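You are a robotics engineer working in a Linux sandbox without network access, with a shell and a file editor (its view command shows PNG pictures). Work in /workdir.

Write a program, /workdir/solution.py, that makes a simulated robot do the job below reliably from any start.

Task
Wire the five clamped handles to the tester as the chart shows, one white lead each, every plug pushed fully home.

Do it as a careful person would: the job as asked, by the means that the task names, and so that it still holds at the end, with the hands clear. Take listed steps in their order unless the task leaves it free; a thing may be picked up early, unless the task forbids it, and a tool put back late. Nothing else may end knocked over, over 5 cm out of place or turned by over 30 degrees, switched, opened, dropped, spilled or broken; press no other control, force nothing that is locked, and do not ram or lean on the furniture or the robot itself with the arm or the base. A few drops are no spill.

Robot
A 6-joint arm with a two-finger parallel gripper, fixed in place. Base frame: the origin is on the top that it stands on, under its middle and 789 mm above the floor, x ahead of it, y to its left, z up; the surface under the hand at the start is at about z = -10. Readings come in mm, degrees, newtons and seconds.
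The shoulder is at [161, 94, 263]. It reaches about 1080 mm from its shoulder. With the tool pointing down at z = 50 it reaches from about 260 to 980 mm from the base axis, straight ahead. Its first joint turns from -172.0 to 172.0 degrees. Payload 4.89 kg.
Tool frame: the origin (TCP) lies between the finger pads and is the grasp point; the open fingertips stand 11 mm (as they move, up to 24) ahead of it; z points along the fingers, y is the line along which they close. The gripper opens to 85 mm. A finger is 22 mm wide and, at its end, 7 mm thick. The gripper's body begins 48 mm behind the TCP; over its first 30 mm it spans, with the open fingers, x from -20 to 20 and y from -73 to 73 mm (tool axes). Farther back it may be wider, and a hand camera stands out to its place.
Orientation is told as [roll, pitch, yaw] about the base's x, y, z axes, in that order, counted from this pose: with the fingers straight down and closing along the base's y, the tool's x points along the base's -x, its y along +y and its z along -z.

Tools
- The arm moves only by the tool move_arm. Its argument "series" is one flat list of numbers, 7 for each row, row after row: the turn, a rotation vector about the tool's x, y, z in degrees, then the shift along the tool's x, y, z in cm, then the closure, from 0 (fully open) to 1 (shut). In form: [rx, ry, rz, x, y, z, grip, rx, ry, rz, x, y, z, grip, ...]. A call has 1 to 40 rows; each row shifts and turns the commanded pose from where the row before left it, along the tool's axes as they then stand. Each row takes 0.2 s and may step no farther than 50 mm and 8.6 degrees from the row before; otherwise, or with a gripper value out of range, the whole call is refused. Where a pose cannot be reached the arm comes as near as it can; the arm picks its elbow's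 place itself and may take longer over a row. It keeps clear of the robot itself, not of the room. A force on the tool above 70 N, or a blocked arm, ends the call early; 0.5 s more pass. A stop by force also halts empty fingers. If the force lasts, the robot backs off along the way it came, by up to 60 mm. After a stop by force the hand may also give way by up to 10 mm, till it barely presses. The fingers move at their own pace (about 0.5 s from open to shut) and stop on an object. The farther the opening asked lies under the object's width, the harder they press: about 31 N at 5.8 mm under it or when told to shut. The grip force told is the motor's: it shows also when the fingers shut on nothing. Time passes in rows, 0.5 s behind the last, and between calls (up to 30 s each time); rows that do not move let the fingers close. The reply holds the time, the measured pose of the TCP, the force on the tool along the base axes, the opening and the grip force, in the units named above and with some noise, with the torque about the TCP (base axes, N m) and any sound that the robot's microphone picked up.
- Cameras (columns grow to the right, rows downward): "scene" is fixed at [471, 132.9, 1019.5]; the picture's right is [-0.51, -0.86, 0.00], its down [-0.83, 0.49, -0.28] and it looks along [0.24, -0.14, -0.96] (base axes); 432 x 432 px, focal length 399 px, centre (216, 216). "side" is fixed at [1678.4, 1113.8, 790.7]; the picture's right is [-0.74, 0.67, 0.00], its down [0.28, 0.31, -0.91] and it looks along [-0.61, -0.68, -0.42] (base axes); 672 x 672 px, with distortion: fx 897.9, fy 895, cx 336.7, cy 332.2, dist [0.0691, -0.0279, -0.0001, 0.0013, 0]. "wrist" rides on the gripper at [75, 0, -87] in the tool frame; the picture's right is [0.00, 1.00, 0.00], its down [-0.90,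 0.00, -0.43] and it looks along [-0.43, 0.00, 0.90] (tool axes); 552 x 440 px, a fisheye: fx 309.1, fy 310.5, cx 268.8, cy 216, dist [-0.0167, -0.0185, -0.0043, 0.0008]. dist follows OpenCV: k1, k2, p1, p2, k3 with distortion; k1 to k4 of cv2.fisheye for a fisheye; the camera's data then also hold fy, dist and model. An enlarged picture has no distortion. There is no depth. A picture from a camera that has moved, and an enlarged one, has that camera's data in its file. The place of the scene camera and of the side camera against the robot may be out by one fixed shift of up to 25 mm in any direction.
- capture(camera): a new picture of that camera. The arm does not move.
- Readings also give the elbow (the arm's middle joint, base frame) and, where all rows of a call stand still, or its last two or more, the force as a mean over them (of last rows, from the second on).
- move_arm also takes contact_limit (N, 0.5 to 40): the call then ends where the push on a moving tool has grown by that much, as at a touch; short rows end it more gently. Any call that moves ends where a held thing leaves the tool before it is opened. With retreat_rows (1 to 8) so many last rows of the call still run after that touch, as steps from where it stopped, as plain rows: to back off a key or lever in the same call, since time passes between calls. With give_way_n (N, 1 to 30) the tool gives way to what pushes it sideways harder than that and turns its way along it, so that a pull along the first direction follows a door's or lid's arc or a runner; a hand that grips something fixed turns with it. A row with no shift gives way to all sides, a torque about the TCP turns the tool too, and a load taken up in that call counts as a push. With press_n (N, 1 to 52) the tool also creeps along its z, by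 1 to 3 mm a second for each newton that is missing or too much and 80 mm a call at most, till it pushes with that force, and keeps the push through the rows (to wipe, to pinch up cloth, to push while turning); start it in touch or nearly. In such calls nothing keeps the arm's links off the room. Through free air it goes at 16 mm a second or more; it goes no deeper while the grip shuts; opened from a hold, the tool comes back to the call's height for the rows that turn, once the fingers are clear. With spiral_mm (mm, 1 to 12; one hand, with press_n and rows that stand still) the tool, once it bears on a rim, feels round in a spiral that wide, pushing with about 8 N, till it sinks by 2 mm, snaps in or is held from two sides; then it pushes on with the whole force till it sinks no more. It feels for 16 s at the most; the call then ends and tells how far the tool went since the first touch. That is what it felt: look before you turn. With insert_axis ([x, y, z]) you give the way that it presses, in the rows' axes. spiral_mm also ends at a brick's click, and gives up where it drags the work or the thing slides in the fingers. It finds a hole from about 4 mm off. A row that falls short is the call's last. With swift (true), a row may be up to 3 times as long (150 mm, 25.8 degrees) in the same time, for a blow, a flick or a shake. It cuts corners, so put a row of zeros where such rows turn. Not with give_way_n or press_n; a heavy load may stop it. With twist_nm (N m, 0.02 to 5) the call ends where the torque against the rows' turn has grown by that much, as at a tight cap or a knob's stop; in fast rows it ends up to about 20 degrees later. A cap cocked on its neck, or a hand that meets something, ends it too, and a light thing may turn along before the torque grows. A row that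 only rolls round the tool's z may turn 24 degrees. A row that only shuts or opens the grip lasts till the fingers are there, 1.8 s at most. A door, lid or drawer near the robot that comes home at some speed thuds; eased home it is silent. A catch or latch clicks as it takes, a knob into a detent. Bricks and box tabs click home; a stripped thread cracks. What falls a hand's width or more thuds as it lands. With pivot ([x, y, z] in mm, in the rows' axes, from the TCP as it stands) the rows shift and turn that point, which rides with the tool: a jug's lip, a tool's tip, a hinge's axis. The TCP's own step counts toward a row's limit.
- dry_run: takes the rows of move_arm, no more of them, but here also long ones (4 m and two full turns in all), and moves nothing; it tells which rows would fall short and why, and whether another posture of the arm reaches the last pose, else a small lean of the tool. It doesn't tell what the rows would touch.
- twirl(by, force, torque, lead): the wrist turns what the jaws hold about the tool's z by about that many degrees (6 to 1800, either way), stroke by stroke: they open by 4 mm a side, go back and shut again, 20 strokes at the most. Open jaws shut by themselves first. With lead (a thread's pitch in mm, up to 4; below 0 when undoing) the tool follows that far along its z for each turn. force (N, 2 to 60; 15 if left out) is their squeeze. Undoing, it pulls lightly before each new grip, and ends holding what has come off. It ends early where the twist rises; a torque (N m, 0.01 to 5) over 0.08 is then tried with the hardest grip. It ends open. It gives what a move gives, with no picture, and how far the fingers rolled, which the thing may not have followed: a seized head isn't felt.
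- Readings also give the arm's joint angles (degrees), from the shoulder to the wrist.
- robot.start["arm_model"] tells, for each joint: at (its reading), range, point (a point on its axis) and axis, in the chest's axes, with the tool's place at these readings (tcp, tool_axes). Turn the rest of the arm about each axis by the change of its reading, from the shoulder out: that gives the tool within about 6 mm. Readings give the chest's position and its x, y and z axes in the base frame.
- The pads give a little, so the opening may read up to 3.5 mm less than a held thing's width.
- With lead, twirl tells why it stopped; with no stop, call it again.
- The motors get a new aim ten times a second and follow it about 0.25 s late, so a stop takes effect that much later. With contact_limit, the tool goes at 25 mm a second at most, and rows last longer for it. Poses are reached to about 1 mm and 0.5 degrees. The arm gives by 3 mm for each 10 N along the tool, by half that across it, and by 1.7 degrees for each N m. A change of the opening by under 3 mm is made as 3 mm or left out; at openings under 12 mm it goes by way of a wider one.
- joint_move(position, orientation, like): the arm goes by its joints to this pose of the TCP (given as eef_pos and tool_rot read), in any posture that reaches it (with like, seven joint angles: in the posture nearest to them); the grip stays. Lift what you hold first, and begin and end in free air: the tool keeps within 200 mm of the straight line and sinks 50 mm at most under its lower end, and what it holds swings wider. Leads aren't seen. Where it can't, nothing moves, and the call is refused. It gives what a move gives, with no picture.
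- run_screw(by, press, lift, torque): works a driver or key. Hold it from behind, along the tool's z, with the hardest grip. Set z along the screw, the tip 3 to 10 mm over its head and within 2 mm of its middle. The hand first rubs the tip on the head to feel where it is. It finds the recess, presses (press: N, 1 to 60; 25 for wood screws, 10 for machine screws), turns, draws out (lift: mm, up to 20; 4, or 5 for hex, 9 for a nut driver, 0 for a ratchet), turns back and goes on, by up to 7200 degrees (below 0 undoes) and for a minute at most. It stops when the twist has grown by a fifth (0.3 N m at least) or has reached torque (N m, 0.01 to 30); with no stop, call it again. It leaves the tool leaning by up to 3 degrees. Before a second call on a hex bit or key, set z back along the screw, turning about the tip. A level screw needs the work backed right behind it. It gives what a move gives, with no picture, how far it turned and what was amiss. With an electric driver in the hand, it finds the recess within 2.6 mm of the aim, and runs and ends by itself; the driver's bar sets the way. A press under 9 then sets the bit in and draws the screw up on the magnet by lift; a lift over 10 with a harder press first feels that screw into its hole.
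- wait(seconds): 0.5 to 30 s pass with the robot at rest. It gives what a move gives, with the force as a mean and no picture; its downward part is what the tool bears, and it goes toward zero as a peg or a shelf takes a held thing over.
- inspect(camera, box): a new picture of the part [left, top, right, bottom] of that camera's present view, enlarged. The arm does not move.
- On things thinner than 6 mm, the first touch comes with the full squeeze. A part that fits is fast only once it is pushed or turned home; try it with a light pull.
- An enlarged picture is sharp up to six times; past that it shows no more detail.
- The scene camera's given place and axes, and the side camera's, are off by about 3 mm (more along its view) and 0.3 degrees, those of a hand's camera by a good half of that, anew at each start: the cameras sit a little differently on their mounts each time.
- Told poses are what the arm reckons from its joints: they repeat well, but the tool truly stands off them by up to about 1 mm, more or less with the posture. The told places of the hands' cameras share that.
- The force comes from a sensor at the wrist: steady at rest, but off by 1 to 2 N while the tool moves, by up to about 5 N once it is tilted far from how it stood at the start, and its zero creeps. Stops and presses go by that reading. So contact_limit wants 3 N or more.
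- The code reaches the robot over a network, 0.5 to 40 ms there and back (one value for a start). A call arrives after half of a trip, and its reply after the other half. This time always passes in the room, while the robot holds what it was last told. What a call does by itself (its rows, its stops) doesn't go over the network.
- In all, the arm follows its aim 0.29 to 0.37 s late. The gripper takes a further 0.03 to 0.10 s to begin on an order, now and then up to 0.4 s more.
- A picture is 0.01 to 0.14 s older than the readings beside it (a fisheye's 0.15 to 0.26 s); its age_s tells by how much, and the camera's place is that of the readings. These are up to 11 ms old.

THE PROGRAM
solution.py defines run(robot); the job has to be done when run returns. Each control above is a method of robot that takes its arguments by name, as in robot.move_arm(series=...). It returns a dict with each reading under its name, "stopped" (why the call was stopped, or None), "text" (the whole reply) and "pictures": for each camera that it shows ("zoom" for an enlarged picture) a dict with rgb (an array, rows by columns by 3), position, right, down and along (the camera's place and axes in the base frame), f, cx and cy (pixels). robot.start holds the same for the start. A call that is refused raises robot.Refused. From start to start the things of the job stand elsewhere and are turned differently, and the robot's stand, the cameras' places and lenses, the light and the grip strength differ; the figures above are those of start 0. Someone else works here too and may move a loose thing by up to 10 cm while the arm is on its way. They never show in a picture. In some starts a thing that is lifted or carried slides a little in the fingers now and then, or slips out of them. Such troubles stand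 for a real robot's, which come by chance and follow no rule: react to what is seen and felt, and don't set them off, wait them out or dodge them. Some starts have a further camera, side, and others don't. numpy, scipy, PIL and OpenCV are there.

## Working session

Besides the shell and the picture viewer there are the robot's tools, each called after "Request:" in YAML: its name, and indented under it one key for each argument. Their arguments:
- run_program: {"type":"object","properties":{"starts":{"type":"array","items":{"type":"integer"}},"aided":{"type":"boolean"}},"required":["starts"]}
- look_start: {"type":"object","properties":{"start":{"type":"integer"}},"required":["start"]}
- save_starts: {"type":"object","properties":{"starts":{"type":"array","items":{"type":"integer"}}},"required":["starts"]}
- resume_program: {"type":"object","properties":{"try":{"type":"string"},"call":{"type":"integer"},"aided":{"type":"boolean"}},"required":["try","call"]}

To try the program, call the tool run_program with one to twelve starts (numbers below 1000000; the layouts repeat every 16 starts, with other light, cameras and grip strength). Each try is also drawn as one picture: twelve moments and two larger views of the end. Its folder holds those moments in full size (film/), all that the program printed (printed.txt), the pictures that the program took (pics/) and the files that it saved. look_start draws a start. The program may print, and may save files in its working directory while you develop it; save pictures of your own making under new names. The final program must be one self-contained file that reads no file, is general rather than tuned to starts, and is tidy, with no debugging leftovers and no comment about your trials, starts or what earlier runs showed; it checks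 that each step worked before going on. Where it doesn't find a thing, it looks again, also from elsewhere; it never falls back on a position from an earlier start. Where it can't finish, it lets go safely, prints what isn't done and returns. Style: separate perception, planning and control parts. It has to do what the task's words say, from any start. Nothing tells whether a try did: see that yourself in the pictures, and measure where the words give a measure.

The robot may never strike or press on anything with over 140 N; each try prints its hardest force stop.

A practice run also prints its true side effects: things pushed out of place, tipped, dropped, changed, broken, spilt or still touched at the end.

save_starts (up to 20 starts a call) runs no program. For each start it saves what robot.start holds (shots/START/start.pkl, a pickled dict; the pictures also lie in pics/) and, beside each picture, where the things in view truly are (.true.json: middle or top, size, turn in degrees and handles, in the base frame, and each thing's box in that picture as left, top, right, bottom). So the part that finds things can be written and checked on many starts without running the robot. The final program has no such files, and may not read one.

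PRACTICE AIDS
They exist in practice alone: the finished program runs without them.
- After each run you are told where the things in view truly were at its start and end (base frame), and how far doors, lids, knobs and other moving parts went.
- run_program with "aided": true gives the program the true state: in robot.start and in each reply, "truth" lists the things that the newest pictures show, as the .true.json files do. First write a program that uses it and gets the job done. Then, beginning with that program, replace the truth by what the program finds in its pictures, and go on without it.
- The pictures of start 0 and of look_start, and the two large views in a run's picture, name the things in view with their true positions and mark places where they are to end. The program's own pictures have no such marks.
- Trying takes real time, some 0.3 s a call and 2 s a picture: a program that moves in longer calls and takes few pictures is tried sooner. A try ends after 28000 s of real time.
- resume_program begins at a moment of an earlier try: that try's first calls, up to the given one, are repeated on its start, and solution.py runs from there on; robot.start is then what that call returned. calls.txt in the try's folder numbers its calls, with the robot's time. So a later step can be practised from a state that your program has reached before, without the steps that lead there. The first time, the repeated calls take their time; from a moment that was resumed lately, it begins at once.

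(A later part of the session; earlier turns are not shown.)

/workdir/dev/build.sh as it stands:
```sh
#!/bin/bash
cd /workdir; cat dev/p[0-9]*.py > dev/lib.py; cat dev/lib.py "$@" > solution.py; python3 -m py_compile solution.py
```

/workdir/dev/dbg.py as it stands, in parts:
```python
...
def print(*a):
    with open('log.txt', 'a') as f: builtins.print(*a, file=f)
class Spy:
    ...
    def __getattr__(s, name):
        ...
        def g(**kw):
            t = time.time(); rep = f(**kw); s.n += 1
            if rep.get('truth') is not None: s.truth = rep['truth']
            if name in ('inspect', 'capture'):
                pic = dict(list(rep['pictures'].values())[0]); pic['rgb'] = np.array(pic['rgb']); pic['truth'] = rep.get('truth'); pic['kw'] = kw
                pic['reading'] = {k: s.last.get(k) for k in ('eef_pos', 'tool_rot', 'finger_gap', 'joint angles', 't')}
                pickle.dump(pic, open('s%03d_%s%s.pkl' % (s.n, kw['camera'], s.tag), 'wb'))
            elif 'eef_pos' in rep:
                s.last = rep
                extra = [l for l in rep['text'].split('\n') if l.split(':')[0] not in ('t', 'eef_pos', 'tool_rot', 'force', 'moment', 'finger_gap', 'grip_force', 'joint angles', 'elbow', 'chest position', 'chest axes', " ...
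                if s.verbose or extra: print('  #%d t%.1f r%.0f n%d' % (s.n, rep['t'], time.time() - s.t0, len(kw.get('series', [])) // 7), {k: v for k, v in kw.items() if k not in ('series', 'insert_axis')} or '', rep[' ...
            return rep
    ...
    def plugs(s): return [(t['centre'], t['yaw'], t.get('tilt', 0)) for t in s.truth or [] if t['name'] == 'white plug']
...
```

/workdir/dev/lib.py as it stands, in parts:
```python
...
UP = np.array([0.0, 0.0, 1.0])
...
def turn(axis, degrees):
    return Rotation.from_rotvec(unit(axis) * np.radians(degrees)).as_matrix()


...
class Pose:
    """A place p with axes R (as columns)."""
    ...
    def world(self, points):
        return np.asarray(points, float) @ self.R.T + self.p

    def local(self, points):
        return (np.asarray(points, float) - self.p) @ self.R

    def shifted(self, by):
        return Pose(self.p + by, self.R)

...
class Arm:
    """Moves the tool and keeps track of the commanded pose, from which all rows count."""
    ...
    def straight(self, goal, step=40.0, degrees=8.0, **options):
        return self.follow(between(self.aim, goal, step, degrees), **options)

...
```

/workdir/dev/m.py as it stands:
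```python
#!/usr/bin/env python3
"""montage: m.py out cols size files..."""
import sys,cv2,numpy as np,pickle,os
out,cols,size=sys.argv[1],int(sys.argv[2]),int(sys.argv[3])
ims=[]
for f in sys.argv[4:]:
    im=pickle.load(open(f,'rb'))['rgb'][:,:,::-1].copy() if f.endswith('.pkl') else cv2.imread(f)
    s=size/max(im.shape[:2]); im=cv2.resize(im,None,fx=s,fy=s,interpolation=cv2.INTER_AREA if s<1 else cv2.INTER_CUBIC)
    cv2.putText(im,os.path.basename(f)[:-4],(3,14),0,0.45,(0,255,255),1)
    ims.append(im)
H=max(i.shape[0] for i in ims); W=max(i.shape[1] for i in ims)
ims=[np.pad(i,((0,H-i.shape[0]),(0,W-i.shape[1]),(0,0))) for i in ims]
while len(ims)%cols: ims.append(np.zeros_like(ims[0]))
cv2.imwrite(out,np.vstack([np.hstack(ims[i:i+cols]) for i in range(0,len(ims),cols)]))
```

```bash
cd /workdir; cat runs/006_start0/log.txt | sed "s/\['mean force[^']*'\]//; s/the force on the tool changed.*got//" | cut -c1-330 | sed -n '28,200p' | grep -v '^way'
```

```text
  #12 t20.6 r17 n1  [391.4, 81.4, 17.9] [-0.2, -0.1, -134.0] F [0.1, 0.1, 0.3] M [-0.01, 0.0, -0.01] g 26.5 
  #13 t22.0 r18 n6 {'contact_limit': 4} [391.1, 81.1, 14.3] [-0.1, 0.0, -134.0] F [-0.3, 0.2, 0.8] M [-0.02, -0.02, -0.01] g 26.5 ["stopped in row 5: "]
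touch 0 [-0.51 -0.46 -0.38]
  #14 t22.9 r19 n1  [391.7, 82.3, 15.3] [-0.2, 0.0, -134.0] F [-0.2, -0.1, -0.2] M [0.0, -0.05, 0.01] g 26.5 
  #15 t23.9 r20 n1  [392.5, 81.5, 15.3] [-0.2, -0.1, -134.0] F [-0.3, 0.2, 0.5] M [0.0, -0.06, 0.0] g 12.0 
held at [ 1.46 -0.62 19.12] [ 2.   0.  18.5]
  #17 t25.4 r24 n4  [391.7, 82.3, 115.2] [-0.2, -0.1, -134.0] F [0.2, 0.2, -0.8] M [-0.03, 0.02, -0.02] g 12.0 
  #18 t28.6 r32 n13  [478.2, 71.6, 409.4] [0.0, 0.1, -146.4] F [-0.3, 0.1, -0.4] M [-0.02, -0.06, -0.02] g 12.0 
  #20 t37.3 r49 n40  [493.2, 71.8, 349.2] [0.1, -0.1, 153.6] F [0.0, 0.1, -0.2] M [-0.01, -0.02, -0.01] g 12.0 
  #21 t41.7 r58 n19  [758.4, 88.8, 15.5] [0.1, -0.1, 153.6] F [0.1, 0.0, 0.1] M [0.0, 0.01, 0.01] g 12.0 
  #22 t42.8 r60 n1  [758.5, 88.8, 15.5] [0.1, -0.1, 153.6] F [0.0, 0.4, 0.2] M [-0.05, 0.0, 0.01] g 26.0 
  #23 t43.8 r60 n2  [758.8, 88.7, 66.1] [0.1, -0.1, 153.6] F [-0.2, 0.2, -0.5] M [-0.03, -0.04, -0.02] g 26.0 
plug [99.11 99.1   8.82] -22.66 80
  #25 t45.7 r62 n6  [744.3, 93.0, 55.7] [0.0, 44.9, 161.2] F [-0.2, -1.6, -0.3] M [0.22, -0.13, 0.12] g 26.0 
  #26 t46.6 r63 n1  [744.2, 91.9, 18.2] [0.1, 44.9, 161.2] F [-0.7, -1.2, 0.1] M [0.19, -0.12, 0.09] g 26.0 
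  #27 t48.2 r64 n6 {'contact_limit': 4} [744.0, 92.0, 14.6] [0.1, 44.9, 161.2] F [0.0, -1.2, 0.6] M [0.17, -0.11, 0.06] g 26.0 ["stopped in row 6: "]
touch 45 [ 0.56 -1.01 -0.98]
  #28 t49.0 r65 n1  [743.8, 93.6, 15.3] [0.1, 44.9, 161.2] F [-0.6, -1.0, -0.2] M [0.16, -0.16, 0.04] g 26.0 
  #29 t50.1 r66 n1  [743.7, 93.6, 15.2] [0.2, 45.4, 161.3] F [-0.6, -1.3, -0.2] M [0.18, -0.15, 0.06] g 12.0 
held at [-2.77  0.63 24.28] [-2.83  0.   24.6 ]
  #31 t51.5 r69 n4  [744.0, 93.6, 95.8] [0.1, 45.1, 160.8] F [-0.1, -1.1, -0.7] M [0.16, -0.12, 0.03] g 12.0 
  #32 t59.5 r86 n36  [791.5, 9.2, 97.3] [0.2, -45.0, -106.4] F [-0.1, 1.1, 0.1] M [-0.06, -0.06, 0.01] g 12.0 
  #33 t60.7 r89 n3  [791.2, 9.2, 78.4] [0.2, -45.0, -106.3] F [-0.1, 0.6, 0.6] M [0.02, -0.09, 0.02] g 12.0 
[([787.0, -8.0, 64.0], 164.0, 10)]
goal [791.38   8.83  66.84]
  #36 t62.1 r93 n2  [791.4, 9.3, 77.5] [0.2, -45.0, -106.7] F [-0.2, 0.7, 0.3] M [0.0, -0.09, 0.02] g 12.0 
  #37 t63.2 r95 n2  [791.4, 9.1, 75.6] [0.2, -45.0, -106.8] F [-0.5, 0.1, 1.8] M [0.06, -0.1, 0.01] g 12.0 
  #38 t64.2 r97 n2  [791.5, 9.2, 75.1] [0.2, -45.1, -106.8] F [-0.7, 0.4, 3.6] M [0.0, -0.1, 0.03] g 12.0 
  #39 t65.3 r100 n2  [791.7, 9.0, 74.3] [0.2, -45.2, -106.8] F [-1.2, 0.2, 5.4] M [-0.04, -0.02, -0.02] g 12.0 
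  #40 t66.3 r102 n2  [791.9, 9.1, 73.9] [0.2, -45.3, -106.9] F [-2.1, 0.3, 7.5] M [-0.1, 0.01, -0.02] g 12.0 
  #41 t67.3 r104 n2  [792.0, 9.2, 73.8] [0.2, -45.5, -106.9] F [-3.7, 0.3, 10.6] M [-0.18, 0.1, -0.07] g 12.0 
  #42 t68.4 r106 n2  [791.5, 9.7, 72.5] [0.0, -45.4, -106.8] F [-4.8, 2.5, 12.6] M [-0.11, 0.13, -0.1] g 12.0 
  #43 t69.4 r107 n2  [791.5, 9.9, 72.4] [0.1, -45.7, -106.9] F [-5.5, 0.1, 15.0] M [-0.29, 0.17, -0.09] g 12.0 
  #44 t70.5 r109 n2  [791.4, 9.7, 71.9] [0.2, -45.7, -106.9] F [-5.4, 1.4, 18.1] M [-0.28, 0.17, -0.09] g 12.0 
  #45 t71.5 r110 n2  [791.5, 9.8, 71.6] [0.1, -45.9, -106.9] F [-6.5, 1.4, 22.1] M [-0.38, 0.26, -0.13] g 12.0 
  #46 t72.6 r112 n2  [791.5, 9.6, 70.8] [-0.1, -46.0, -106.8] F [-8.8, 2.2, 23.7] M [-0.38, 0.31, -0.15] g 12.0 
  #47 t73.6 r113 n2  [791.5, 9.8, 70.6] [0.0, -46.3, -106.9] F [-9.6, -0.6, 27.8] M [-0.54, 0.33, -0.15] g 12.0 
left [0.12 0.97 3.76]
[([786.0, -8.0, 57.0], 163.0, 11)]
  #50 t74.5 r116 n1  [791.2, 9.4, 71.0] [0.1, -45.3, -106.8] F [-1.6, -0.5, 4.3] M [-0.15, 0.02, -0.03] g 12.0 
  #51 t76.2 r118 n1  [791.2, 9.3, 70.9] [0.1, -45.3, -106.8] F [-0.3, 0.4, 0.3] M [-0.01, -0.08, 0.0] g 26.0 
  #52 t77.6 r121 n4  [805.4, 58.3, 89.3] [0.1, -45.3, -106.8] F [0.0, 0.1, 0.3] M [0.03, -0.07, -0.03] g 26.0 
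plug [-196.58   34.75    6.82] -242.66 90
  #55 t80.9 r125 n15  [552.2, 6.3, 70.4] [-11.9, 30.4, -69.8] F [0.3, 0.3, -0.8] M [-0.04, 0.12, 0.05] g 26.0 ['the forearm leant on something, up to 66 N', 'hardest press of base, trunk or arm so far: 65 N', 'stops so far: 1', 'stopped in row 14: the arm was blocked (forearm on something outside); the commanded pose is now the 
  #56 t81.8 r125 n3  [552.6, 6.5, 71.5] [-11.1, 30.5, -69.0] F [0.0, 0.1, -0.8] M [-0.01, 0.07, 0.04] g 26.0 ['the forearm leant on something, up to 56 N', 'hardest press of base, trunk or arm so far: 65 N', 'stops so far: 2', 'stopped in row 2: the arm was blocked (forearm on something outside); the commanded pose is now the me
  #57 t84.2 r127 n40 {'contact_limit': 4} [558.2, 10.9, 82.8] [-10.1, 30.5, -67.9] F [-0.2, 0.0, -1.5] M [0.06, 0.09, 0.02] g 26.0 ['the forearm leant on something, up to 78 N', 'hardest press of base, trunk or arm so far: 77 N', 'stops so far: 3', 'stopped in row 6: the arm was blocked (forearm on something outside); the comman
touch 45 [83.27 19.1  67.22]
  #58 t85.2 r128 n3  [535.9, 5.6, 83.4] [-7.8, 34.3, -65.9] F [-0.2, 0.4, -0.8] M [-0.04, 0.06, 0.04] g 26.0 ['the forearm leant on something, up to 27 N', 'hardest press of base, trunk or arm so far: 77 N', 'stops so far: 4', 'stopped in row 3: the arm was blocked; the commanded pose is now the measured one']
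  #59 t86.2 r129 n1  [535.9, 5.6, 83.4] [-7.8, 34.3, -65.9] F [0.0, 0.3, -0.7] M [-0.03, 0.07, 0.05] g 0.0 ['mean force: [0.01, 0.41, -0.85]', 'hardest press of base, trunk or arm so far: 77 N', 'stops so far: 4']
held at [-26.36 -50.67  95.35] [-2.83  0.   24.6 ]
  #61 t87.7 r130 n4  [535.5, 5.7, 184.1] [-7.8, 34.2, -65.9] F [0.0, 0.0, -1.6] M [0.04, 0.12, 0.03] g 0.0 ['hardest press of base, trunk or arm so far: 77 N', 'stops so far: 4']
  #62 t92.5 r134 n21  [762.0, 28.1, 345.3] [0.1, 45.2, 84.0] F [-0.4, 0.2, 0.0] M [0.03, -0.1, 0.0] g 0.0 ['hardest press of base, trunk or arm so far: 77 N', 'stops so far: 4']
  #64 t96.5 r138 n12  [738.8, -200.7, 262.4] [-0.1, -44.7, 94.0] F [0.0, -0.4, -1.1] M [0.11, 0.04, 0.05] g 0.0 ['hardest press of base, trunk or arm so far: 77 N', 'stops so far: 4']
  #65 t98.7 r139 n3  [738.5, -200.4, 244.9] [-0.1, -44.7, 94.0] F [0.0, -0.4, -0.9] M [0.11, 0.04, 0.03] g 0.0 ['mean force: [0.03, -0.6, -1.01]', 'hardest press of base, trunk or arm so far: 77 N', 'stops so far: 4']
[([786.0, -8.0, 57.0], 163.0, 10)]
goal [ 737.76 -202.    232.68]
  #68 t99.8 r141 n2  [738.0, -201.4, 243.7] [-0.1, -44.7, 94.0] F [0.4, -0.3, -1.1] M [0.11, 0.1, 0.07] g 0.0 ['hardest press of base, trunk or arm so far: 77 N', 'stops so far: 4']
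  #69 t100.8 r142 n2  [738.1, -201.5, 241.6] [-0.1, -44.7, 94.0] F [0.1, -0.2, -0.7] M [0.05, 0.05, 0.05] g 0.0 ['hardest press of base, trunk or arm so far: 77 N', 'stops so far: 4']
  #70 t101.9 r143 n2  [737.9, -201.3, 240.5] [-0.1, -44.7, 94.0] F [0.0, -0.5, -0.9] M [0.1, 0.02, 0.03] g 0.0 ['hardest press of base, trunk or arm so far: 77 N', 'stops so far: 4']
  #71 t102.9 r144 n2  [738.0, -201.2, 238.4] [-0.1, -44.7, 94.0] F [0.3, -1.0, -0.8] M [0.15, 0.06, 0.05] g 0.0 ['hardest press of base, trunk or arm so far: 77 N', 'stops so far: 4']
  #72 t104.0 r144 n2  [737.8, -201.4, 237.4] [-0.1, -44.7, 94.0] F [-0.1, -0.7, -0.6] M [0.1, 0.03, 0.03] g 0.0 ['hardest press of base, trunk or arm so far: 77 N', 'stops so far: 4']
  #73 t105.0 r145 n2  [738.2, -201.5, 235.4] [-0.1, -44.7, 94.0] F [0.0, -0.5, -1.0] M [0.12, 0.04, 0.01] g 0.0 ['hardest press of base, trunk or arm so far: 77 N', 'stops so far: 4']
  #74 t106.0 r146 n2  [738.1, -201.5, 234.5] [-0.1, -44.7, 94.0] F [0.1, -0.4, -1.3] M [0.15, 0.05, 0.05] g 0.0 ['hardest press of base, trunk or arm so far: 77 N', 'stops so far: 4']
  #75 t107.1 r146 n2  [738.2, -201.4, 232.3] [-0.1, -44.7, 94.0] F [0.1, -0.5, -0.7] M [0.11, 0.05, 0.03] g 0.0 ['hardest press of base, trunk or arm so far: 77 N', 'stops so far: 4']
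  #76 t108.1 r147 n2  [738.1, -201.4, 231.4] [-0.1, -44.7, 94.0] F [0.3, -0.6, -0.7] M [0.13, 0.06, 0.06] g 0.0 ['hardest press of base, trunk or arm so far: 77 N', 'stops so far: 4']
  #77 t109.2 r148 n2  [738.1, -201.3, 229.3] [-0.1, -44.7, 94.0] F [0.1, -0.6, -0.7] M [0.12, 0.04, 0.05] g 0.0 ['hardest press of base, trunk or arm so far: 77 N', 'stops so far: 4']
  #78 t110.2 r149 n2  [738.3, -201.7, 228.0] [-0.1, -44.7, 94.0] F [0.0, -0.3, -1.0] M [0.12, 0.03, 0.04] g 0.0 ['hardest press of base, trunk or arm so far: 77 N', 'stops so far: 4']
  #79 t111.2 r149 n2  [737.9, -201.6, 226.1] [-0.1, -44.7, 94.0] F [-0.1, -0.4, -0.6] M [0.06, 0.01, 0.03] g 0.0 ['hardest press of base, trunk or arm so far: 77 N', 'stops so far: 4']
left [ 0.14  0.4  -6.58]
[([786.0, -8.0, 57.0], 163.0, 10)]
  #82 t112.2 r152 n1  [738.4, -200.7, 226.1] [-0.1, -44.7, 94.0] F [-0.2, -0.6, -0.7] M [0.1, 0.01, 0.02] g 0.0 ['hardest press of base, trunk or arm so far: 77 N', 'stops so far: 4']
  #83 t113.2 r152 n1  [738.5, -200.7, 226.0] [0.5, -45.0, 93.6] F [-0.2, -0.9, -0.6] M [0.12, 0.01, 0.01] g 26.0 ['mean force: [0.03, -0.71, -0.73]', 'hardest press of base, trunk or arm so far: 77 N', 'stops so far: 4']
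  #84 t114.6 r153 n4  [741.6, -250.4, 245.4] [0.5, -45.0, 93.6] F [0.0, -0.2, -1.1] M [0.1, 0.05, 0.01] g 26.0 ['mean force: [-0.13, -0.44, -0.85]', 'hardest press of base, trunk or arm so far: 77 N', 'stops so far: 4']
  #88 t116.1 r156 n3  [741.6, -250.3, 346.1] [0.2, -45.0, 93.8] F [0.1, -0.8, -1.6] M [0.22, 0.05, 0.01] g 26.0 ['hardest press of base, trunk or arm so far: 77 N', 'stops so far: 4']
plug [-196.58   34.75    6.82] -242.66 90
  #90 t121.6 r160 n24  [468.1, 2.9, 54.3] [-0.1, 0.1, -59.0] F [-0.7, 0.1, 0.1] M [0.0, -0.11, 0.01] g 26.0 ['hardest press of base, trunk or arm so far: 77 N', 'stops so far: 4']
  #91 t122.5 r161 n1  [467.5, 3.5, 19.0] [0.3, 0.0, -58.9] F [-0.9, -0.9, 1.7] M [0.14, -0.16, 0.03] g 26.0 ['hardest press of base, trunk or arm so far: 77 N', 'stops so far: 4']
  #92 t123.5 r161 n6 {'contact_limit': 4} [467.4, 3.6, 18.9] [0.3, 0.0, -58.9] F [-2.3, 0.2, 1.8] M [0.03, -0.18, 0.04] g 25.6 ['hardest press of base, trunk or arm so far: 77 N', 'stops so far: 4', "stopped in row 2: "]
touch 0 [-0.63  0.31  4.22]
  #93 t124.3 r162 n1  [468.9, 3.1, 20.0] [-0.5, 0.1, -58.8] F [-0.6, -0.1, 0.0] M [0.0, -0.1, 0.0] g 26.0 ['hardest press of base, trunk or arm so far: 77 N', 'stops so far: 4']
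  #94 t125.3 r163 n1  [468.9, 3.0, 20.0] [-0.5, 0.1, -58.8] F [-0.5, -0.1, 0.1] M [0.01, -0.08, 0.0] g 12.0 ['mean force: [-0.46, -0.14, 0.1]', 'hardest press of base, trunk or arm so far: 77 N', 'stops so far: 4']
held at [ 2.65 -0.38 23.83] [ 2.   0.  18.5]
  #96 t126.8 r167 n4  [469.2, 3.0, 119.5] [-0.5, 0.2, -58.8] F [-0.5, -0.1, -0.8] M [0.03, -0.09, -0.02] g 12.0 ['hardest press of base, trunk or arm so far: 77 N', 'stops so far: 4']
  #97 t130.1 r173 n13  [479.9, 70.6, 413.5] [-0.2, -0.4, -146.2] F [-0.6, -0.5, -0.9] M [0.08, -0.08, -0.03] g 12.0 ['hardest press of base, trunk or arm so far: 77 N', 'stops so far: 4']
  #99 t138.8 r190 n40  [494.2, 75.2, 353.1] [0.2, -0.2, 153.7] F [-0.4, 0.5, 0.0] M [-0.06, -0.07, 0.0] g 12.0 ['hardest press of base, trunk or arm so far: 77 N', 'stops so far: 4']
  #100 t143.2 r200 n19  [757.0, 91.4, 19.5] [0.2, -0.2, 153.7] F [-2.5, 0.1, 4.3] M [-0.04, -0.02, 0.01] g 12.0 ['hardest press of base, trunk or arm so far: 77 N', 'stops so far: 4']
  #101 t144.7 r202 n1  [756.9, 91.4, 19.4] [0.2, -0.2, 153.7] F [-0.2, 0.1, -0.1] M [0.01, -0.05, 0.01] g 26.0 ['mean force: [-0.2, 0.0, 0.18]', 'hardest press of base, trunk or arm so far: 77 N', 'stops so far: 4']
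  #102 t145.7 r204 n2  [757.6, 91.5, 68.2] [0.2, -0.1, 153.7] F [-0.4, 0.1, -1.0] M [-0.02, -0.07, -0.03] g 26.0 ['hardest press of base, trunk or arm so far: 77 N', 'stops so far: 4']
plug [101.48 104.96   6.82] -2.66 90
  #104 t154.6 r210 n40  [746.8, 94.5, 54.3] [14.4, 40.7, -157.7] F [-0.2, -1.5, -0.2] M [0.21, -0.12, 0.1] g 26.0 ['hardest press of base, trunk or arm so far: 77 N', 'stops so far: 4']
  #105 t155.6 r211 n2  [745.9, 93.9, 53.0] [0.3, 44.7, -178.5] F [-0.5, -1.7, -0.7] M [0.23, -0.18, 0.1] g 26.0 ['hardest press of base, trunk or arm so far: 77 N', 'stops so far: 4']
  #106 t157.3 r212 n1  [745.6, 94.2, 16.0] [0.3, 44.7, -178.4] F [-0.5, -1.3, 0.1] M [0.19, -0.1, 0.09] g 26.0 ['hardest press of base, trunk or arm so far: 77 N', 'stops so far: 4']
  #107 t158.8 r213 n6 {'contact_limit': 4} [745.9, 94.8, 14.5] [0.3, 44.7, -178.4] F [-0.8, -1.6, 0.4] M [0.21, -0.24, 0.11] g 26.0 ['hardest press of base, trunk or arm so far: 77 N', 'stops so far: 4', "stopped in row 4: "]
touch 45 [ 1.29  1.07 -1.08]
  #108 t159.6 r214 n1  [744.3, 93.8, 15.3] [0.3, 44.7, -178.4] F [-0.1, -1.4, -0.6] M [0.21, -0.14, 0.09] g 26.0 ['hardest press of base, trunk or arm so far: 77 N', 'stops so far: 4']
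  #109 t160.8 r215 n1  [744.2, 93.8, 15.6] [0.7, 45.1, -178.1] F [-0.1, -1.8, 0.6] M [0.23, -0.14, 0.09] g 12.5 ['mean force: [-0.2, -1.58, 0.19]', 'hardest press of base, trunk or arm so far: 77 N', 'stops so far: 4']
held at [-2.6   0.02 24.9 ] [-2.83  0.   24.6 ]
  #111 t162.4 r219 n4  [744.6, 93.3, 95.7] [0.3, 44.8, -178.4] F [-0.6, -1.4, -1.2] M [0.19, -0.22, 0.07] g 12.5 ['hardest press of base, trunk or arm so far: 77 N', 'stops so far: 4']
  #112 t166.3 r228 n16  [730.4, 6.3, 97.4] [-0.1, -44.8, -106.7] F [0.0, 1.2, -0.1] M [-0.08, -0.07, 0.02] g 12.5 ['hardest press of base, trunk or arm so far: 77 N', 'stops so far: 4']
  #113 t167.6 r230 n3  [730.3, 6.1, 79.4] [0.0, -44.8, -106.9] F [0.0, 0.8, 0.2] M [-0.01, -0.09, 0.01] g 12.0 ['mean force: [0.16, 0.49, 0.3]', 'hardest press of base, trunk or arm so far: 77 N', 'stops so far: 4']
[([725.0, -13.0, 65.0], -105.0, 1), ([786.0, -8.0, 57.0], 163.0, 10)]
goal [731.15   5.29  67.44]
  #116 t179.9 r252 n3 {'press_n': 25, 'spiral_mm': 4} [731.0, 8.4, 68.0] [1.7, -53.1, -107.4] F [-0.1, 0.2, 1.6] M [0.09, -0.06, -0.05] g 12.0 ['mean force: [0.5, 0.8, 10.19]', 'the tool went since the first touch: [0.5, 2.6, -7.6]', 'hardest press of base, trunk or arm so far: 77 N', 'stops so far: 4', 'stopped in row 3: it san
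left [-0.15  3.11  0.56]
[([726.0, -13.0, 56.0], -105.0, 7), ([786.0, -8.0, 57.0], 163.0, 10)]
  #119 t180.8 r255 n1  [730.9, 8.4, 68.0] [1.7, -53.0, -107.4] F [-0.1, 0.1, 1.1] M [0.13, -0.09, 0.0] g 12.0 ['mean force: [0.0, 0.08, 1.28]', 'hardest press of base, trunk or arm so far: 77 N', 'stops so far: 4']
  #120 t181.9 r256 n1  [731.0, 8.4, 68.0] [1.7, -53.0, -107.4] F [0.0, 0.6, 0.5] M [0.03, -0.09, -0.01] g 26.0 ['mean force: [0.11, 0.35, 0.59]', 'hardest press of base, trunk or arm so far: 77 N', 'stops so far: 4']
  #121 t183.5 r257 n4  [744.7, 56.4, 87.3] [1.7, -53.0, -107.4] F [-0.1, 0.3, -0.3] M [-0.03, -0.09, 0.0] g 26.0 ['mean force: [-0.09, 0.69, -0.04]', 'hardest press of base, trunk or arm so far: 77 N', 'stops so far: 4']
plug [-176.08  120.62   10.82] -215.66 80
  #124 t187.4 r261 n16  [494.3, 84.1, 55.3] [0.0, 44.8, -32.1] F [0.5, 0.7, -0.8] M [-0.06, 0.15, 0.13] g 26.0 ['hardest press of base, trunk or arm so far: 77 N', 'stops so far: 4']
  #125 t188.4 r262 n1  [494.9, 84.1, 18.3] [-0.1, 44.7, -32.1] F [0.6, 0.8, 0.0] M [-0.15, 0.08, 0.17] g 26.0 ['hardest press of base, trunk or arm so far: 77 N', 'stops so far: 4']
  #126 t189.4 r263 n6 {'contact_limit': 4} [494.9, 84.2, 18.0] [-0.1, 44.6, -32.1] F [0.5, 0.8, -0.2] M [-0.12, 0.13, 0.16] g 26.0 ['hardest press of base, trunk or arm so far: 77 N', 'stops so far: 4', "stopped in row 2: "]
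touch 45 [-0.16  0.36  2.42]
  #127 t191.1 r264 n1  [495.2, 82.7, 18.8] [-0.2, 45.1, -32.2] F [0.5, 0.6, -1.1] M [-0.06, 0.19, 0.12] g 26.0 ['hardest press of base, trunk or arm so far: 77 N', 'stops so far: 4']
  #128 t192.2 r266 n1  [495.2, 82.7, 18.8] [-0.2, 45.1, -32.2] F [0.3, 0.8, -0.7] M [-0.12, 0.14, 0.12] g 12.5 ['mean force: [0.42, 0.71, -0.82]', 'hardest press of base, trunk or arm so far: 77 N', 'stops so far: 4']
held at [-4.64  0.93 27.38] [-2.83  0.   24.6 ]
  #130 t193.7 r269 n4  [495.6, 82.6, 119.6] [-0.2, 45.1, -32.2] F [0.1, 1.0, -1.1] M [-0.1, 0.13, 0.12] g 12.5 ['hardest press of base, trunk or arm so far: 77 N', 'stops so far: 4']
  #131 t197.7 r278 n17  [668.4, -13.2, 282.0] [0.6, 45.0, 84.1] F [0.0, 0.6, -0.5] M [-0.07, -0.08, -0.03] g 12.5 ['hardest press of base, trunk or arm so far: 77 N', 'stops so far: 4']
  #133 t201.2 r286 n14  [614.0, -148.3, 229.1] [0.5, -45.0, 93.3] F [0.1, -0.4, -1.4] M [0.13, 0.06, 0.03] g 12.5 ['hardest press of base, trunk or arm so far: 77 N', 'stops so far: 4']
  #134 t202.5 r289 n3  [613.9, -148.0, 210.5] [0.6, -44.9, 93.2] F [-0.1, -0.4, -0.8] M [0.09, 0.04, 0.01] g 12.5 ['mean force: [0.05, -0.54, -1.12]', 'hardest press of base, trunk or arm so far: 77 N', 'stops so far: 4']
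[([725.0, -14.0, 56.0], -105.0, 4), ([612.0, -128.0, 194.0], 6.0, 6), ([786.0, -8.0, 57.0], 163.0, 10)]
goal [ 613.16 -146.38  200.03]
  #137 t211.3 r305 n3 {'press_n': 25, 'spiral_mm': 4} [614.4, -150.1, 201.3] [0.0, -53.2, 94.1] F [-0.1, -0.5, 0.4] M [0.2, 0.08, 0.03] g 12.0 ['mean force: [0.79, -1.29, 10.15]', 'the tool went since the first touch: [0.3, -2.1, -7.6]', 'hardest press of base, trunk or arm so far: 77 N', 'stops so far: 4', 'stopped in row 3: it
left [ 1.24 -3.72  1.27]
[([725.0, -14.0, 56.0], -105.0, 3), ([613.0, -128.0, 188.0], 5.0, 13), ([786.0, -8.0, 57.0], 163.0, 10)]
  #140 t212.2 r308 n1  [614.4, -150.1, 201.3] [-0.1, -53.1, 94.2] F [0.2, -0.2, -0.8] M [0.19, 0.1, 0.06] g 12.0 ['mean force: [0.08, -0.16, -0.25]', 'hardest press of base, trunk or arm so far: 77 N', 'stops so far: 4']
  #141 t213.2 r309 n1  [614.4, -150.1, 201.3] [-0.1, -53.1, 94.1] F [0.3, -0.5, -1.2] M [0.16, 0.1, 0.07] g 26.0 ['mean force: [0.06, -0.37, -0.97]', 'hardest press of base, trunk or arm so far: 77 N', 'stops so far: 4']
  #142 t214.7 r310 n4  [617.5, -199.9, 220.7] [-0.1, -53.1, 94.2] F [0.1, -0.2, -1.8] M [0.2, 0.05, 0.04] g 26.0 ['mean force: [-0.08, -0.59, -1.5]', 'hardest press of base, trunk or arm so far: 77 N', 'stops so far: 4']
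  #146 t216.0 r313 n3  [617.6, -200.0, 320.9] [-0.1, -53.0, 94.1] F [0.2, -0.6, -1.8] M [0.24, 0.07, 0.02] g 26.0 ['hardest press of base, trunk or arm so far: 77 N', 'stops so far: 4']
```

```bash
cd /workdir
grep -E '#(116|137)' runs/006_start0/log.txt | sed 's/.*stopped in/stopped in/'; grep -B1 '#55' runs/006_start0/log.txt | head -1; cd runs/006_start0; ../../dev/m.py ../../v/a.png 5 380 s024* s030* s034* s048* s049* s054* s114* s117* s118* s123* s132* s138* s139* s144* s145*
```

```text
stopped in row 3: it sank and bears again, or is held from two sides; the commanded pose is now the measured one']
stopped in row 3: it sank and bears again, or is held from two sides; the commanded pose is now the measured one']
way 15 (array([-41.53]), array([500.])) 0.064829005
```

View /workdir/v/a.png

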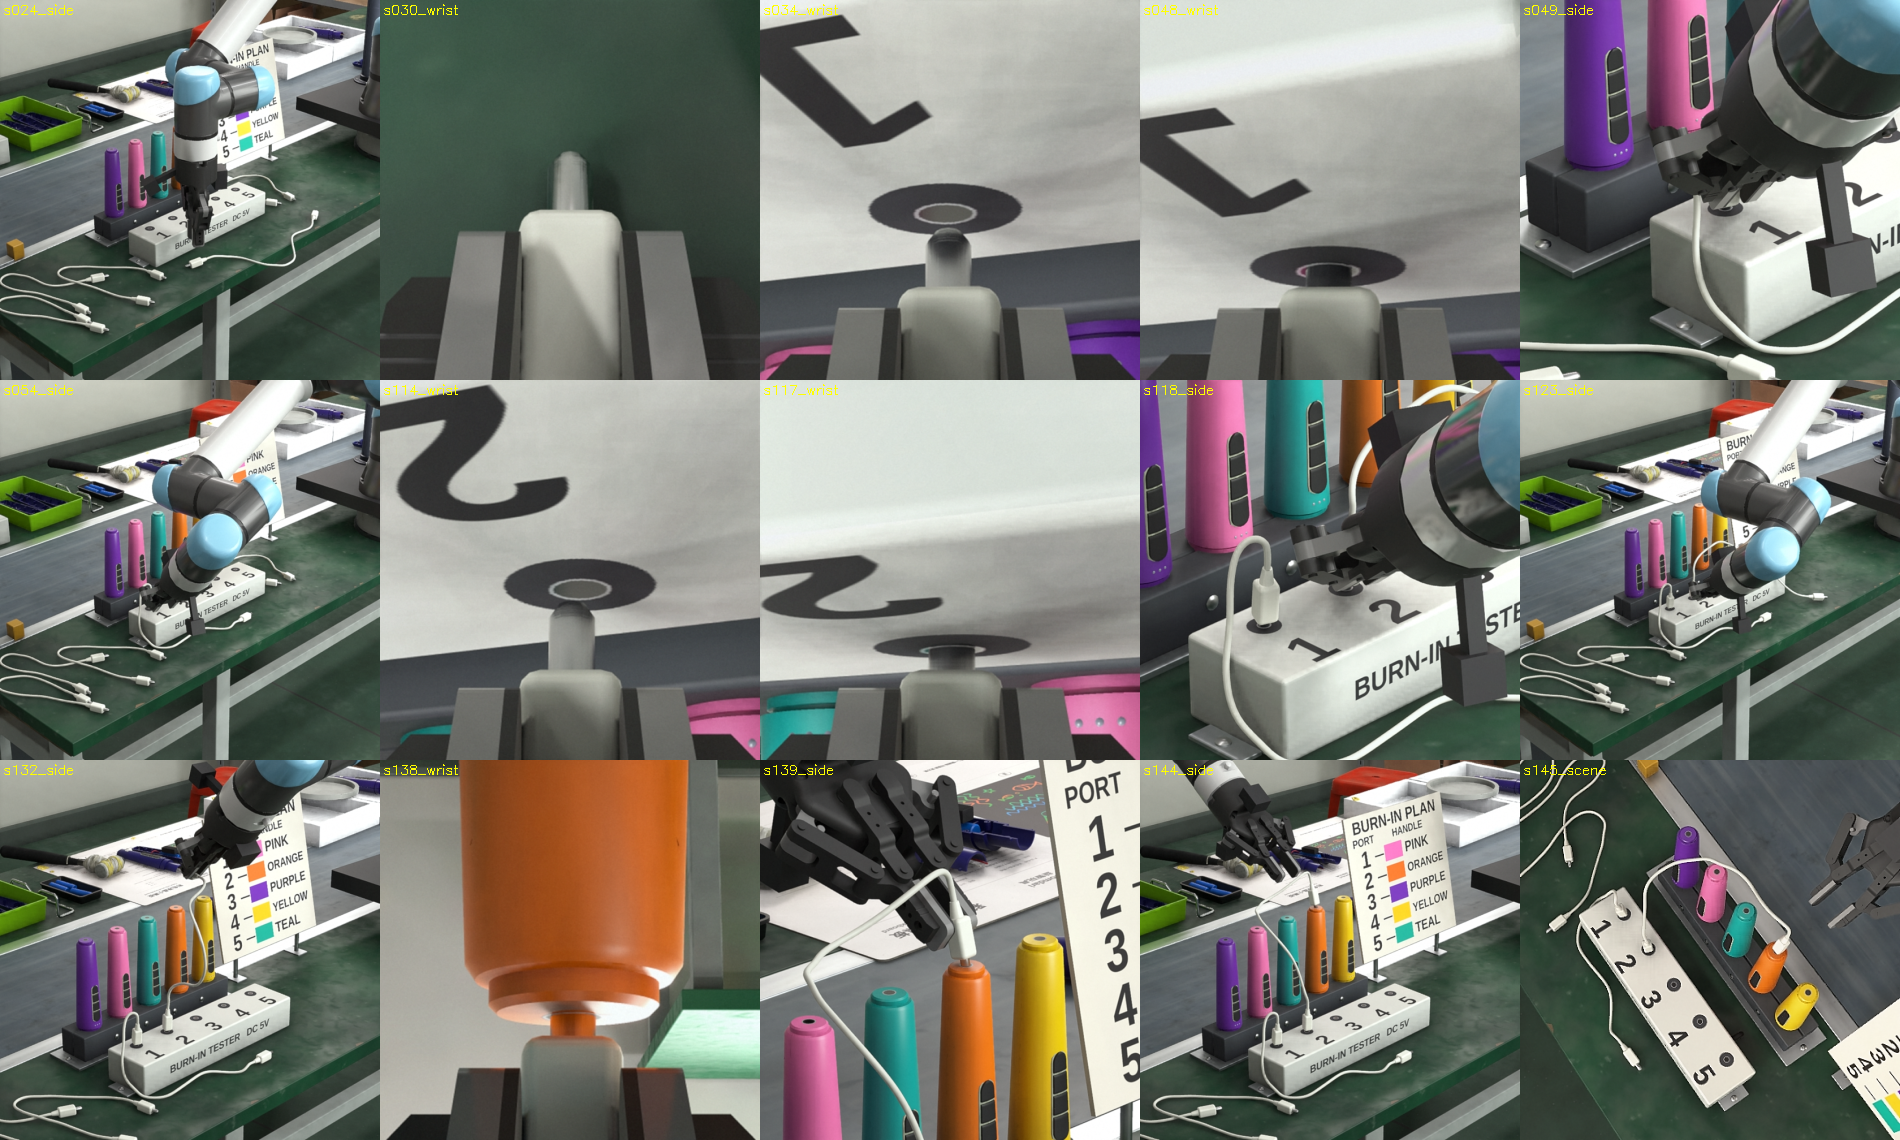

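```bash
cd /workdir; python3 - <<'EOF'
s=open('dev/dbg.py').read()
s=s.replace("'elbow', 'chest position'","'elbow', 'mean force', 'stops so far', 'hardest press of base, trunk or arm so far', 'chest position'")
s=s.replace("extra = [l for l","extra = [l.split('; the commanded')[0].replace('the force on the tool changed by as much as was asked', 'touch') for l")
open('dev/dbg.py','w').write(s)
EOF
cat > dev/e6.py <<'EOF'
def run(robot):
    robot = Spy(robot); a = Arm(robot); a.closure = 1.0
    g = a.aim; zt = g.R[:, 2]
    def C(F): return 0.15 * F + 0.15 * zt * (zt @ F)
    S = np.array([725, -13.8, 40.4])
    for depth, F in [(3, 0), (5, 0), (7, 0), (8, 0), (8, 5), (8, 10), (8, 15), (9, 15), (9, 20), (9, 25), (10, 25), (10, 30), (11, 30), (11, 35), (12, 35), (12, 40), (12, 45), (12, 20), (12, 0), (12, -5), (12, -10), (12, -15), (10, -20), (6, -20)]:
        a.straight(g.shifted(-UP * depth - C(UP * F)), still=1)
        robot.inspect(camera='wrist', box=[225, 170, 315, 260]); print(depth, F, a.pose.p - g.p, [t for t in robot.plugs() if t[0][2] > 20 and t[0][0] < 750])
EOF
dev/build.sh dev/dbg.py dev/e6.py
```

```text
(no output)
```

Request:
resume_program:
  try: "006_start0"
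  call: 115
  aided: true

```text
start 0: the program ran to its end; ended at 193 s after 48 calls; force stops 0; side effects: bi lead4 a is still touched; picture: runs/007_start0/film.png
truly, at the start (base frame, mm): white lead middle [1054.0, 20.0, -7.0]; white plug middle [1013.0, 133.0, -3.0], turned -155.0 degrees; white plug middle [1017.0, 99.0, -3.0], turned -171.0 degrees; white lead middle [1014.0, -43.0, -7.0]; white plug middle [1001.0, 72.0, -3.0], turned -170.0 degrees; white plug middle [922.0, 7.0, -3.0], turned -111.0 degrees; white lead middle [919.0, 2.0, -5.0]; white plug middle [908.0, 120.0, -3.0], turned -150.0 degrees; white plug middle [836.0, 71.0, -3.0], turned -169.0 degrees; white lead middle [442.0, -88.0, -7.0]; white plug middle [467.0, 5.0, -3.0], turned -149.0 degrees; white plug middle [409.0, 10.0, -3.0], turned -174.0 degrees; white lead middle [339.0, 11.0, -6.0]; white plug middle [452.0, 50.0, -3.0], turned 120.0 degrees; white plug middle [393.0, 83.0, -3.0], turned 136.0 degrees; finished handle number eleven minus button middle [236.0, -380.0, 24.0], slid to -0.0 (shut 0.0, open 1.0)
truly, at the end (base frame, mm): white lead middle [1054.0, 20.0, -7.0]; white plug middle [1013.0, 133.0, -3.0], turned -155.0 degrees; white plug middle [1017.0, 99.0, -3.0], turned -171.0 degrees; white lead middle [1014.0, -43.0, -7.0]; white plug middle [1001.0, 72.0, -3.0], turned -170.0 degrees; white plug middle [922.0, 7.0, -3.0], turned -111.0 degrees; white lead middle [919.0, 2.0, -5.0]; white plug middle [908.0, 120.0, -3.0], turned -150.0 degrees; white plug middle [836.0, 71.0, -3.0], turned -169.0 degrees; white lead middle [607.0, -1.0, 79.0]; white plug middle [725.0, -15.0, 55.0], turned -105.0 degrees; white plug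 middle [482.0, 92.0, 1.0], turned -122.0 degrees; white lead middle [765.0, 39.0, 20.0]; white plug middle [617.0, 76.0, -3.0], turned -84.0 degrees; white plug middle [786.0, -8.0, 57.0], turned 163.0 degrees
truly, parts that move: finished handle number eleven minus button slides from 0 (shut) to 1 (open) mm: -0 at the start, -0 to -0 on the way, -0 at the end; finished handle number eleven power button slides from 0 (shut) to 1 (open) mm: -0 at the start, -0 to -0 on the way, -0 at the end
```

```bash
cd /workdir; ls runs; cat runs/007*/log.txt | paste - - | cut -c1-220;  dev/m.py v/a.png 8 230 runs/007*/s*wrist.pkl
```

```text
002_start0
003_start0
004_start0
004_start1
004_start2
004_start3
005_start0
006_start0
007_start0
  #1 t168.7 r2 n2  [730.1, 6.1, 76.7] [0.0, -44.8, -106.9] F [0.0, 0.4, 1.1] M [0.02, -0.06, -0.01] g 12.0 	3 0 [ 0.   0.  -2.9] [([725.0, -13.0, 62.0], -105.0, 1)]
  #3 t169.7 r4 n2  [730.3, 6.1, 76.0] [0.0, -44.9, -106.9] F [-0.8, 0.5, 4.7] M [-0.03, -0.01, -0.03] g 12.0 	5 0 [ 0.2  0.  -3.6] [([725.0, -13.0, 61.0], -105.0, 1)]
  #5 t170.8 r6 n2  [730.7, 5.8, 75.5] [0.0, -45.1, -106.9] F [-2.2, 0.0, 7.9] M [-0.11, 0.04, -0.02] g 12.0 	7 0 [ 0.6 -0.3 -4.1] [([725.0, -13.0, 61.0], -105.0, 1)]
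  #7 t171.9 r8 n2  [731.0, 5.6, 75.1] [0.1, -45.2, -106.9] F [-2.8, -0.3, 10.0] M [-0.15, 0.07, -0.03] g 12.0 	8 0 [ 0.9 -0.5 -4.5] [([726.0, -13.0, 61.0], -105.0, 1)]
  #9 t172.9 r10 n2  [731.0, 5.7, 75.1] [0.3, -45.4, -107.1] F [-1.9, -1.2, 12.6] M [-0.21, 0.05, -0.02] g 12.0 	8 5 [ 0.9 -0.4 -4.5] [([726.0, -13.0, 61.0], -105.0, 1)]
  #11 t174.0 r13 n2  [730.6, 4.5, 73.1] [0.1, -45.4, -107.0] F [-2.7, -0.6, 11.1] M [-0.21, 0.09, -0.05] g 12.0 	8 10 [ 0.5 -1.6 -6.5] [([725.0, -15.0, 59.0], -105.0, 1)]
  #13 t175.1 r14 n2  [730.5, 4.6, 73.1] [0.3, -45.4, -107.0] F [-1.8, -0.7, 12.8] M [-0.28, 0.03, -0.01] g 12.0 	8 15 [ 0.4 -1.5 -6.5] [([725.0, -15.0, 59.0], -105.0, 1)]
  #15 t176.2 r16 n2  [730.5, 4.6, 72.6] [0.3, -45.5, -107.1] F [-1.9, -1.0, 14.3] M [-0.3, 0.06, -0.01] g 12.0 	9 15 [ 0.4 -1.5 -7. ] [([725.0, -15.0, 58.0], -105.0, 1)]
  #17 t177.2 r18 n2  [730.7, 4.9, 72.1] [0.3, -45.9, -106.8] F [-2.5, -0.7, 15.8] M [-0.32, 0.11, -0.07] g 12.0 	9 20 [ 0.6 -1.2 -7.5] [([725.0, -14.0, 58.0], -105.0, 1)]
  #19 t178.3 r20 n2  [730.8, 4.8, 72.1] [0.2, -45.8, -106.7] F [-4.0, 1.8, 18.6] M [-0.27, 0.19, -0.09] g 12.0 	9 25 [ 0.7 -1.3 -7.5] [([725.0, -15.0, 58.0], -105.0, 1)]
  #21 t179.3 r22 n2  [730.7, 4.7, 71.0] [0.2, -45.9, -106.7] F [-4.0, 1.6, 19.1] M [-0.27, 0.22, -0.14] g 12.0 	10 25 [ 0.6 -1.4 -8.6] [([725.0, -15.0, 57.0], -105.0, 1)]
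  #23 t180.4 r24 n2  [730.7, 4.7, 70.9] [0.1, -45.9, -106.7] F [-5.0, 2.0, 21.2] M [-0.35, 0.26, -0.14] g 12.0 	10 30 [ 0.6 -1.4 -8.7] [([725.0, -15.0, 57.0], -105.0, 1)]
  #25 t181.5 r26 n2  [730.8, 4.8, 70.8] [0.1, -46.1, -106.7] F [-6.3, 1.9, 23.8] M [-0.4, 0.29, -0.13] g 12.0 	11 30 [ 0.7 -1.3 -8.8] [([725.0, -14.0, 57.0], -105.0, 1)]
  #27 t182.5 r28 n2  [730.7, 4.6, 68.7] [0.2, -45.8, -106.7] F [-3.6, 3.5, 20.8] M [-0.26, 0.21, -0.11] g 12.0 	11 35 [  0.6  -1.5 -10.9] [([725.0, -15.0, 55.0], -105.0, 1)]
  #29 t183.6 r30 n2  [730.6, 4.8, 67.1] [0.2, -45.7, -106.7] F [-3.2, 3.7, 20.2] M [-0.22, 0.18, -0.1] g 12.0 ['heard: snap']	12 35 [  0.5  -1.3 -12.5] [([725.0, -15.0, 53.0], -105.0, 1)]
  #31 t184.7 r32 n2  [730.6, 4.8, 67.1] [0.2, -45.7, -106.6] F [-3.3, 3.9, 21.1] M [-0.21, 0.22, -0.11] g 12.0 	12 40 [  0.5  -1.3 -12.5] [([725.0, -15.0, 53.0], -105.0, 1)]
  #33 t185.8 r34 n2  [730.7, 4.8, 67.1] [0.1, -45.8, -106.6] F [-4.8, 3.6, 26.1] M [-0.22, 0.31, -0.13] g 12.0 	12 45 [  0.6  -1.3 -12.5] [([725.0, -15.0, 53.0], -105.0, 1)]
  #35 t186.8 r36 n2  [730.5, 4.7, 67.2] [0.4, -45.5, -106.7] F [0.3, 0.4, 11.2] M [-0.11, 0.06, -0.04] g 12.0 	12 20 [  0.4  -1.4 -12.4] [([725.0, -15.0, 53.0], -105.0, 1)]
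  #37 t187.9 r38 n2  [730.5, 4.6, 67.2] [0.3, -45.4, -106.7] F [0.9, -2.9, 1.7] M [-0.07, -0.06, 0.01] g 12.0 	12 0 [  0.4  -1.5 -12.4] [([725.0, -15.0, 53.0], -105.0, 1)]
  #39 t188.9 r40 n2  [730.4, 4.6, 67.2] [0.3, -45.3, -106.6] F [1.8, -2.9, -1.1] M [-0.03, -0.08, 0.01] g 12.0 	12 -5 [  0.3  -1.5 -12.4] [([725.0, -15.0, 53.0], -105.0, 1)]
  #41 t190.0 r42 n2  [730.4, 4.6, 67.3] [0.3, -45.2, -106.6] F [2.3, -4.8, -5.8] M [-0.02, -0.09, 0.01] g 12.0 	12 -10 [  0.3  -1.5 -12.3] [([725.0, -15.0, 53.0], -105.0, 1)]
  #43 t191.1 r43 n2  [730.4, 4.5, 67.3] [0.3, -45.1, -106.6] F [2.6, -4.6, -8.6] M [0.01, -0.19, 0.08] g 12.0 	12 -15 [  0.3  -1.6 -12.3] [([725.0, -15.0, 53.0], -105.0, 1)]
  #45 t192.2 r45 n2  [730.4, 4.4, 67.4] [0.2, -44.9, -106.5] F [4.1, -6.7, -15.9] M [0.11, -0.22, 0.07] g 12.0 	10 -20 [  0.3  -1.7 -12.2] [([725.0, -15.0, 53.0], -105.0, 1)]
  #47 t193.2 r47 n2  [730.2, 4.4, 69.3] [0.3, -44.7, -106.6] F [5.0, -6.2, -20.3] M [0.16, -0.32, 0.12] g 12.0 	6 -20 [  0.1  -1.7 -10.3] [([725.0, -15.0, 55.0], -105.0, 1)]
```

View /workdir/v/a.png

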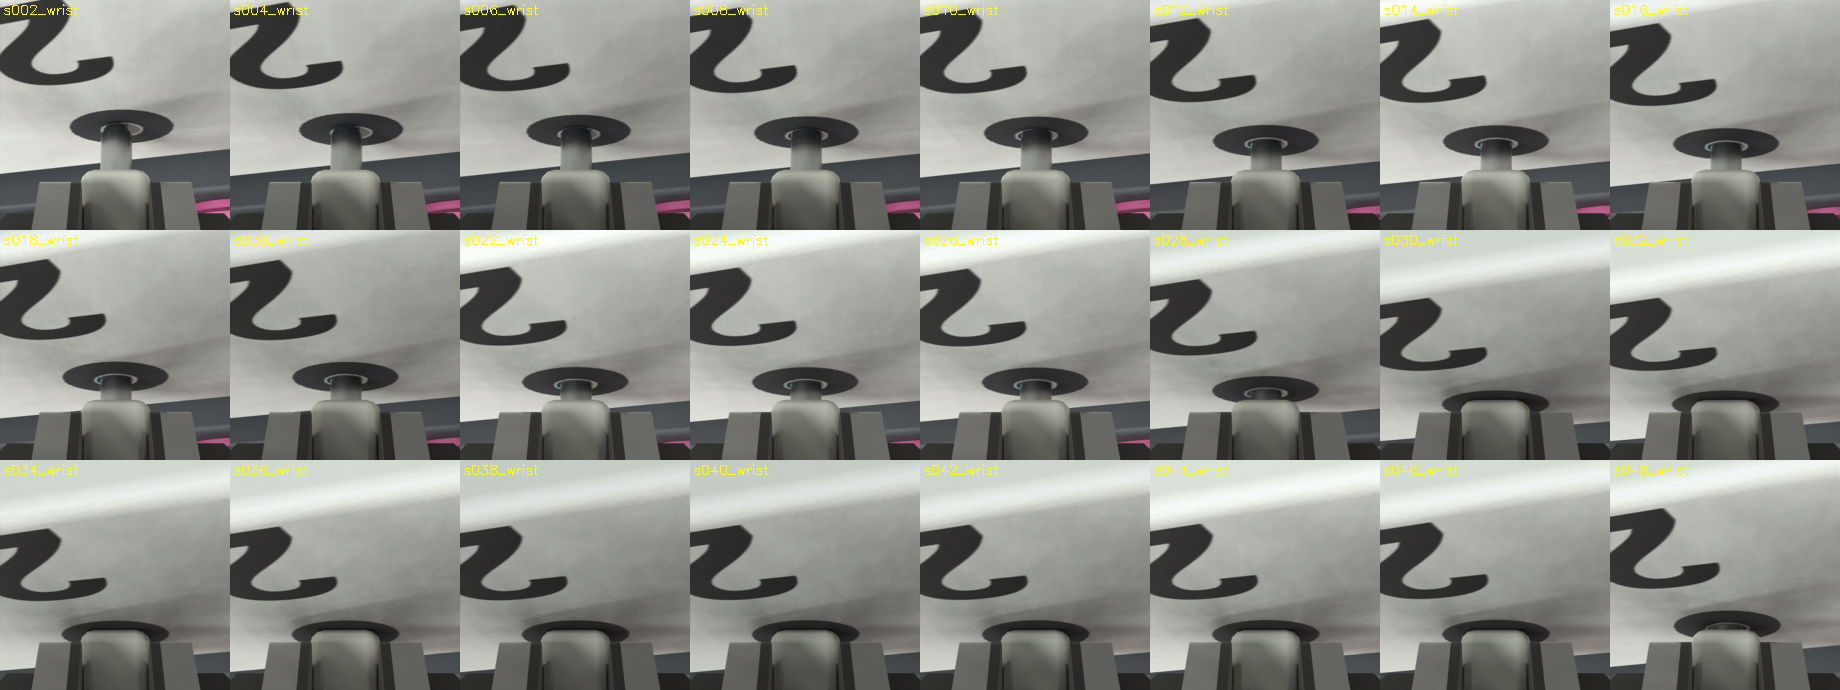

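```bash
cd /workdir
cat > dev/e6.py <<'EOF'
def run(robot):
    robot = Spy(robot, False); a = Arm(robot); a.closure = 1.0
    g0 = a.aim.shifted([0.5, -1.3, 0]); S = np.array([725.2, -14.5, 40.4]); tip = S + UP * 2.5
    side = g0.R[:, 1]; fwd = np.cross(side, UP)
    for ax, ang, off in [(side, 0, fwd * 2), (side, 0, -fwd * 2), (side, 0, side * 3), (side, 5, 0), (side, -5, 0), (fwd, 5, 0), (side, 10, 0), (side, -10, 0)]:
        T = turn(ax, ang); g = Pose(tip + T @ (g0.p - tip) + off, T @ g0.R); zt = g.R[:, 2]
        def C(F): return 0.15 * F + 0.15 * zt * (zt @ F)
        a.straight(g, still=2); F0 = a.force; M0 = np.array(a.reply['moment']); print('TEST', ang, off)
        for depth, F in [(4, 5), (6, 12), (8, 20), (10, 28), (12, 35), (13, 42), (14, 48), (15, 54)]:
            a.straight(g.shifted(-UP * depth - C(UP * F)), still=1, step=3); snap = 'snap' in a.reply['text']
            robot.inspect(camera='wrist', box=[225, 170, 315, 260]); f = a.force - F0
            m = np.array(a.reply['moment']) - M0 - np.cross(S - UP * 3 - a.pose.p, f) / 1000
            print(depth, F, a.pose.world(g.local(tip)) - tip, f, 'M', np.array([m @ side, m @ fwd]), [t for t in robot.plugs() if t[0][2] > 20 and t[0][0] < 750])
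            if snap or f[2] > 42 or (ang == 0 and F > 15): break
        a.straight(g.shifted(UP * 8), step=5)
EOF
dev/build.sh dev/dbg.py dev/e6.py
```

```text
(no output)
```

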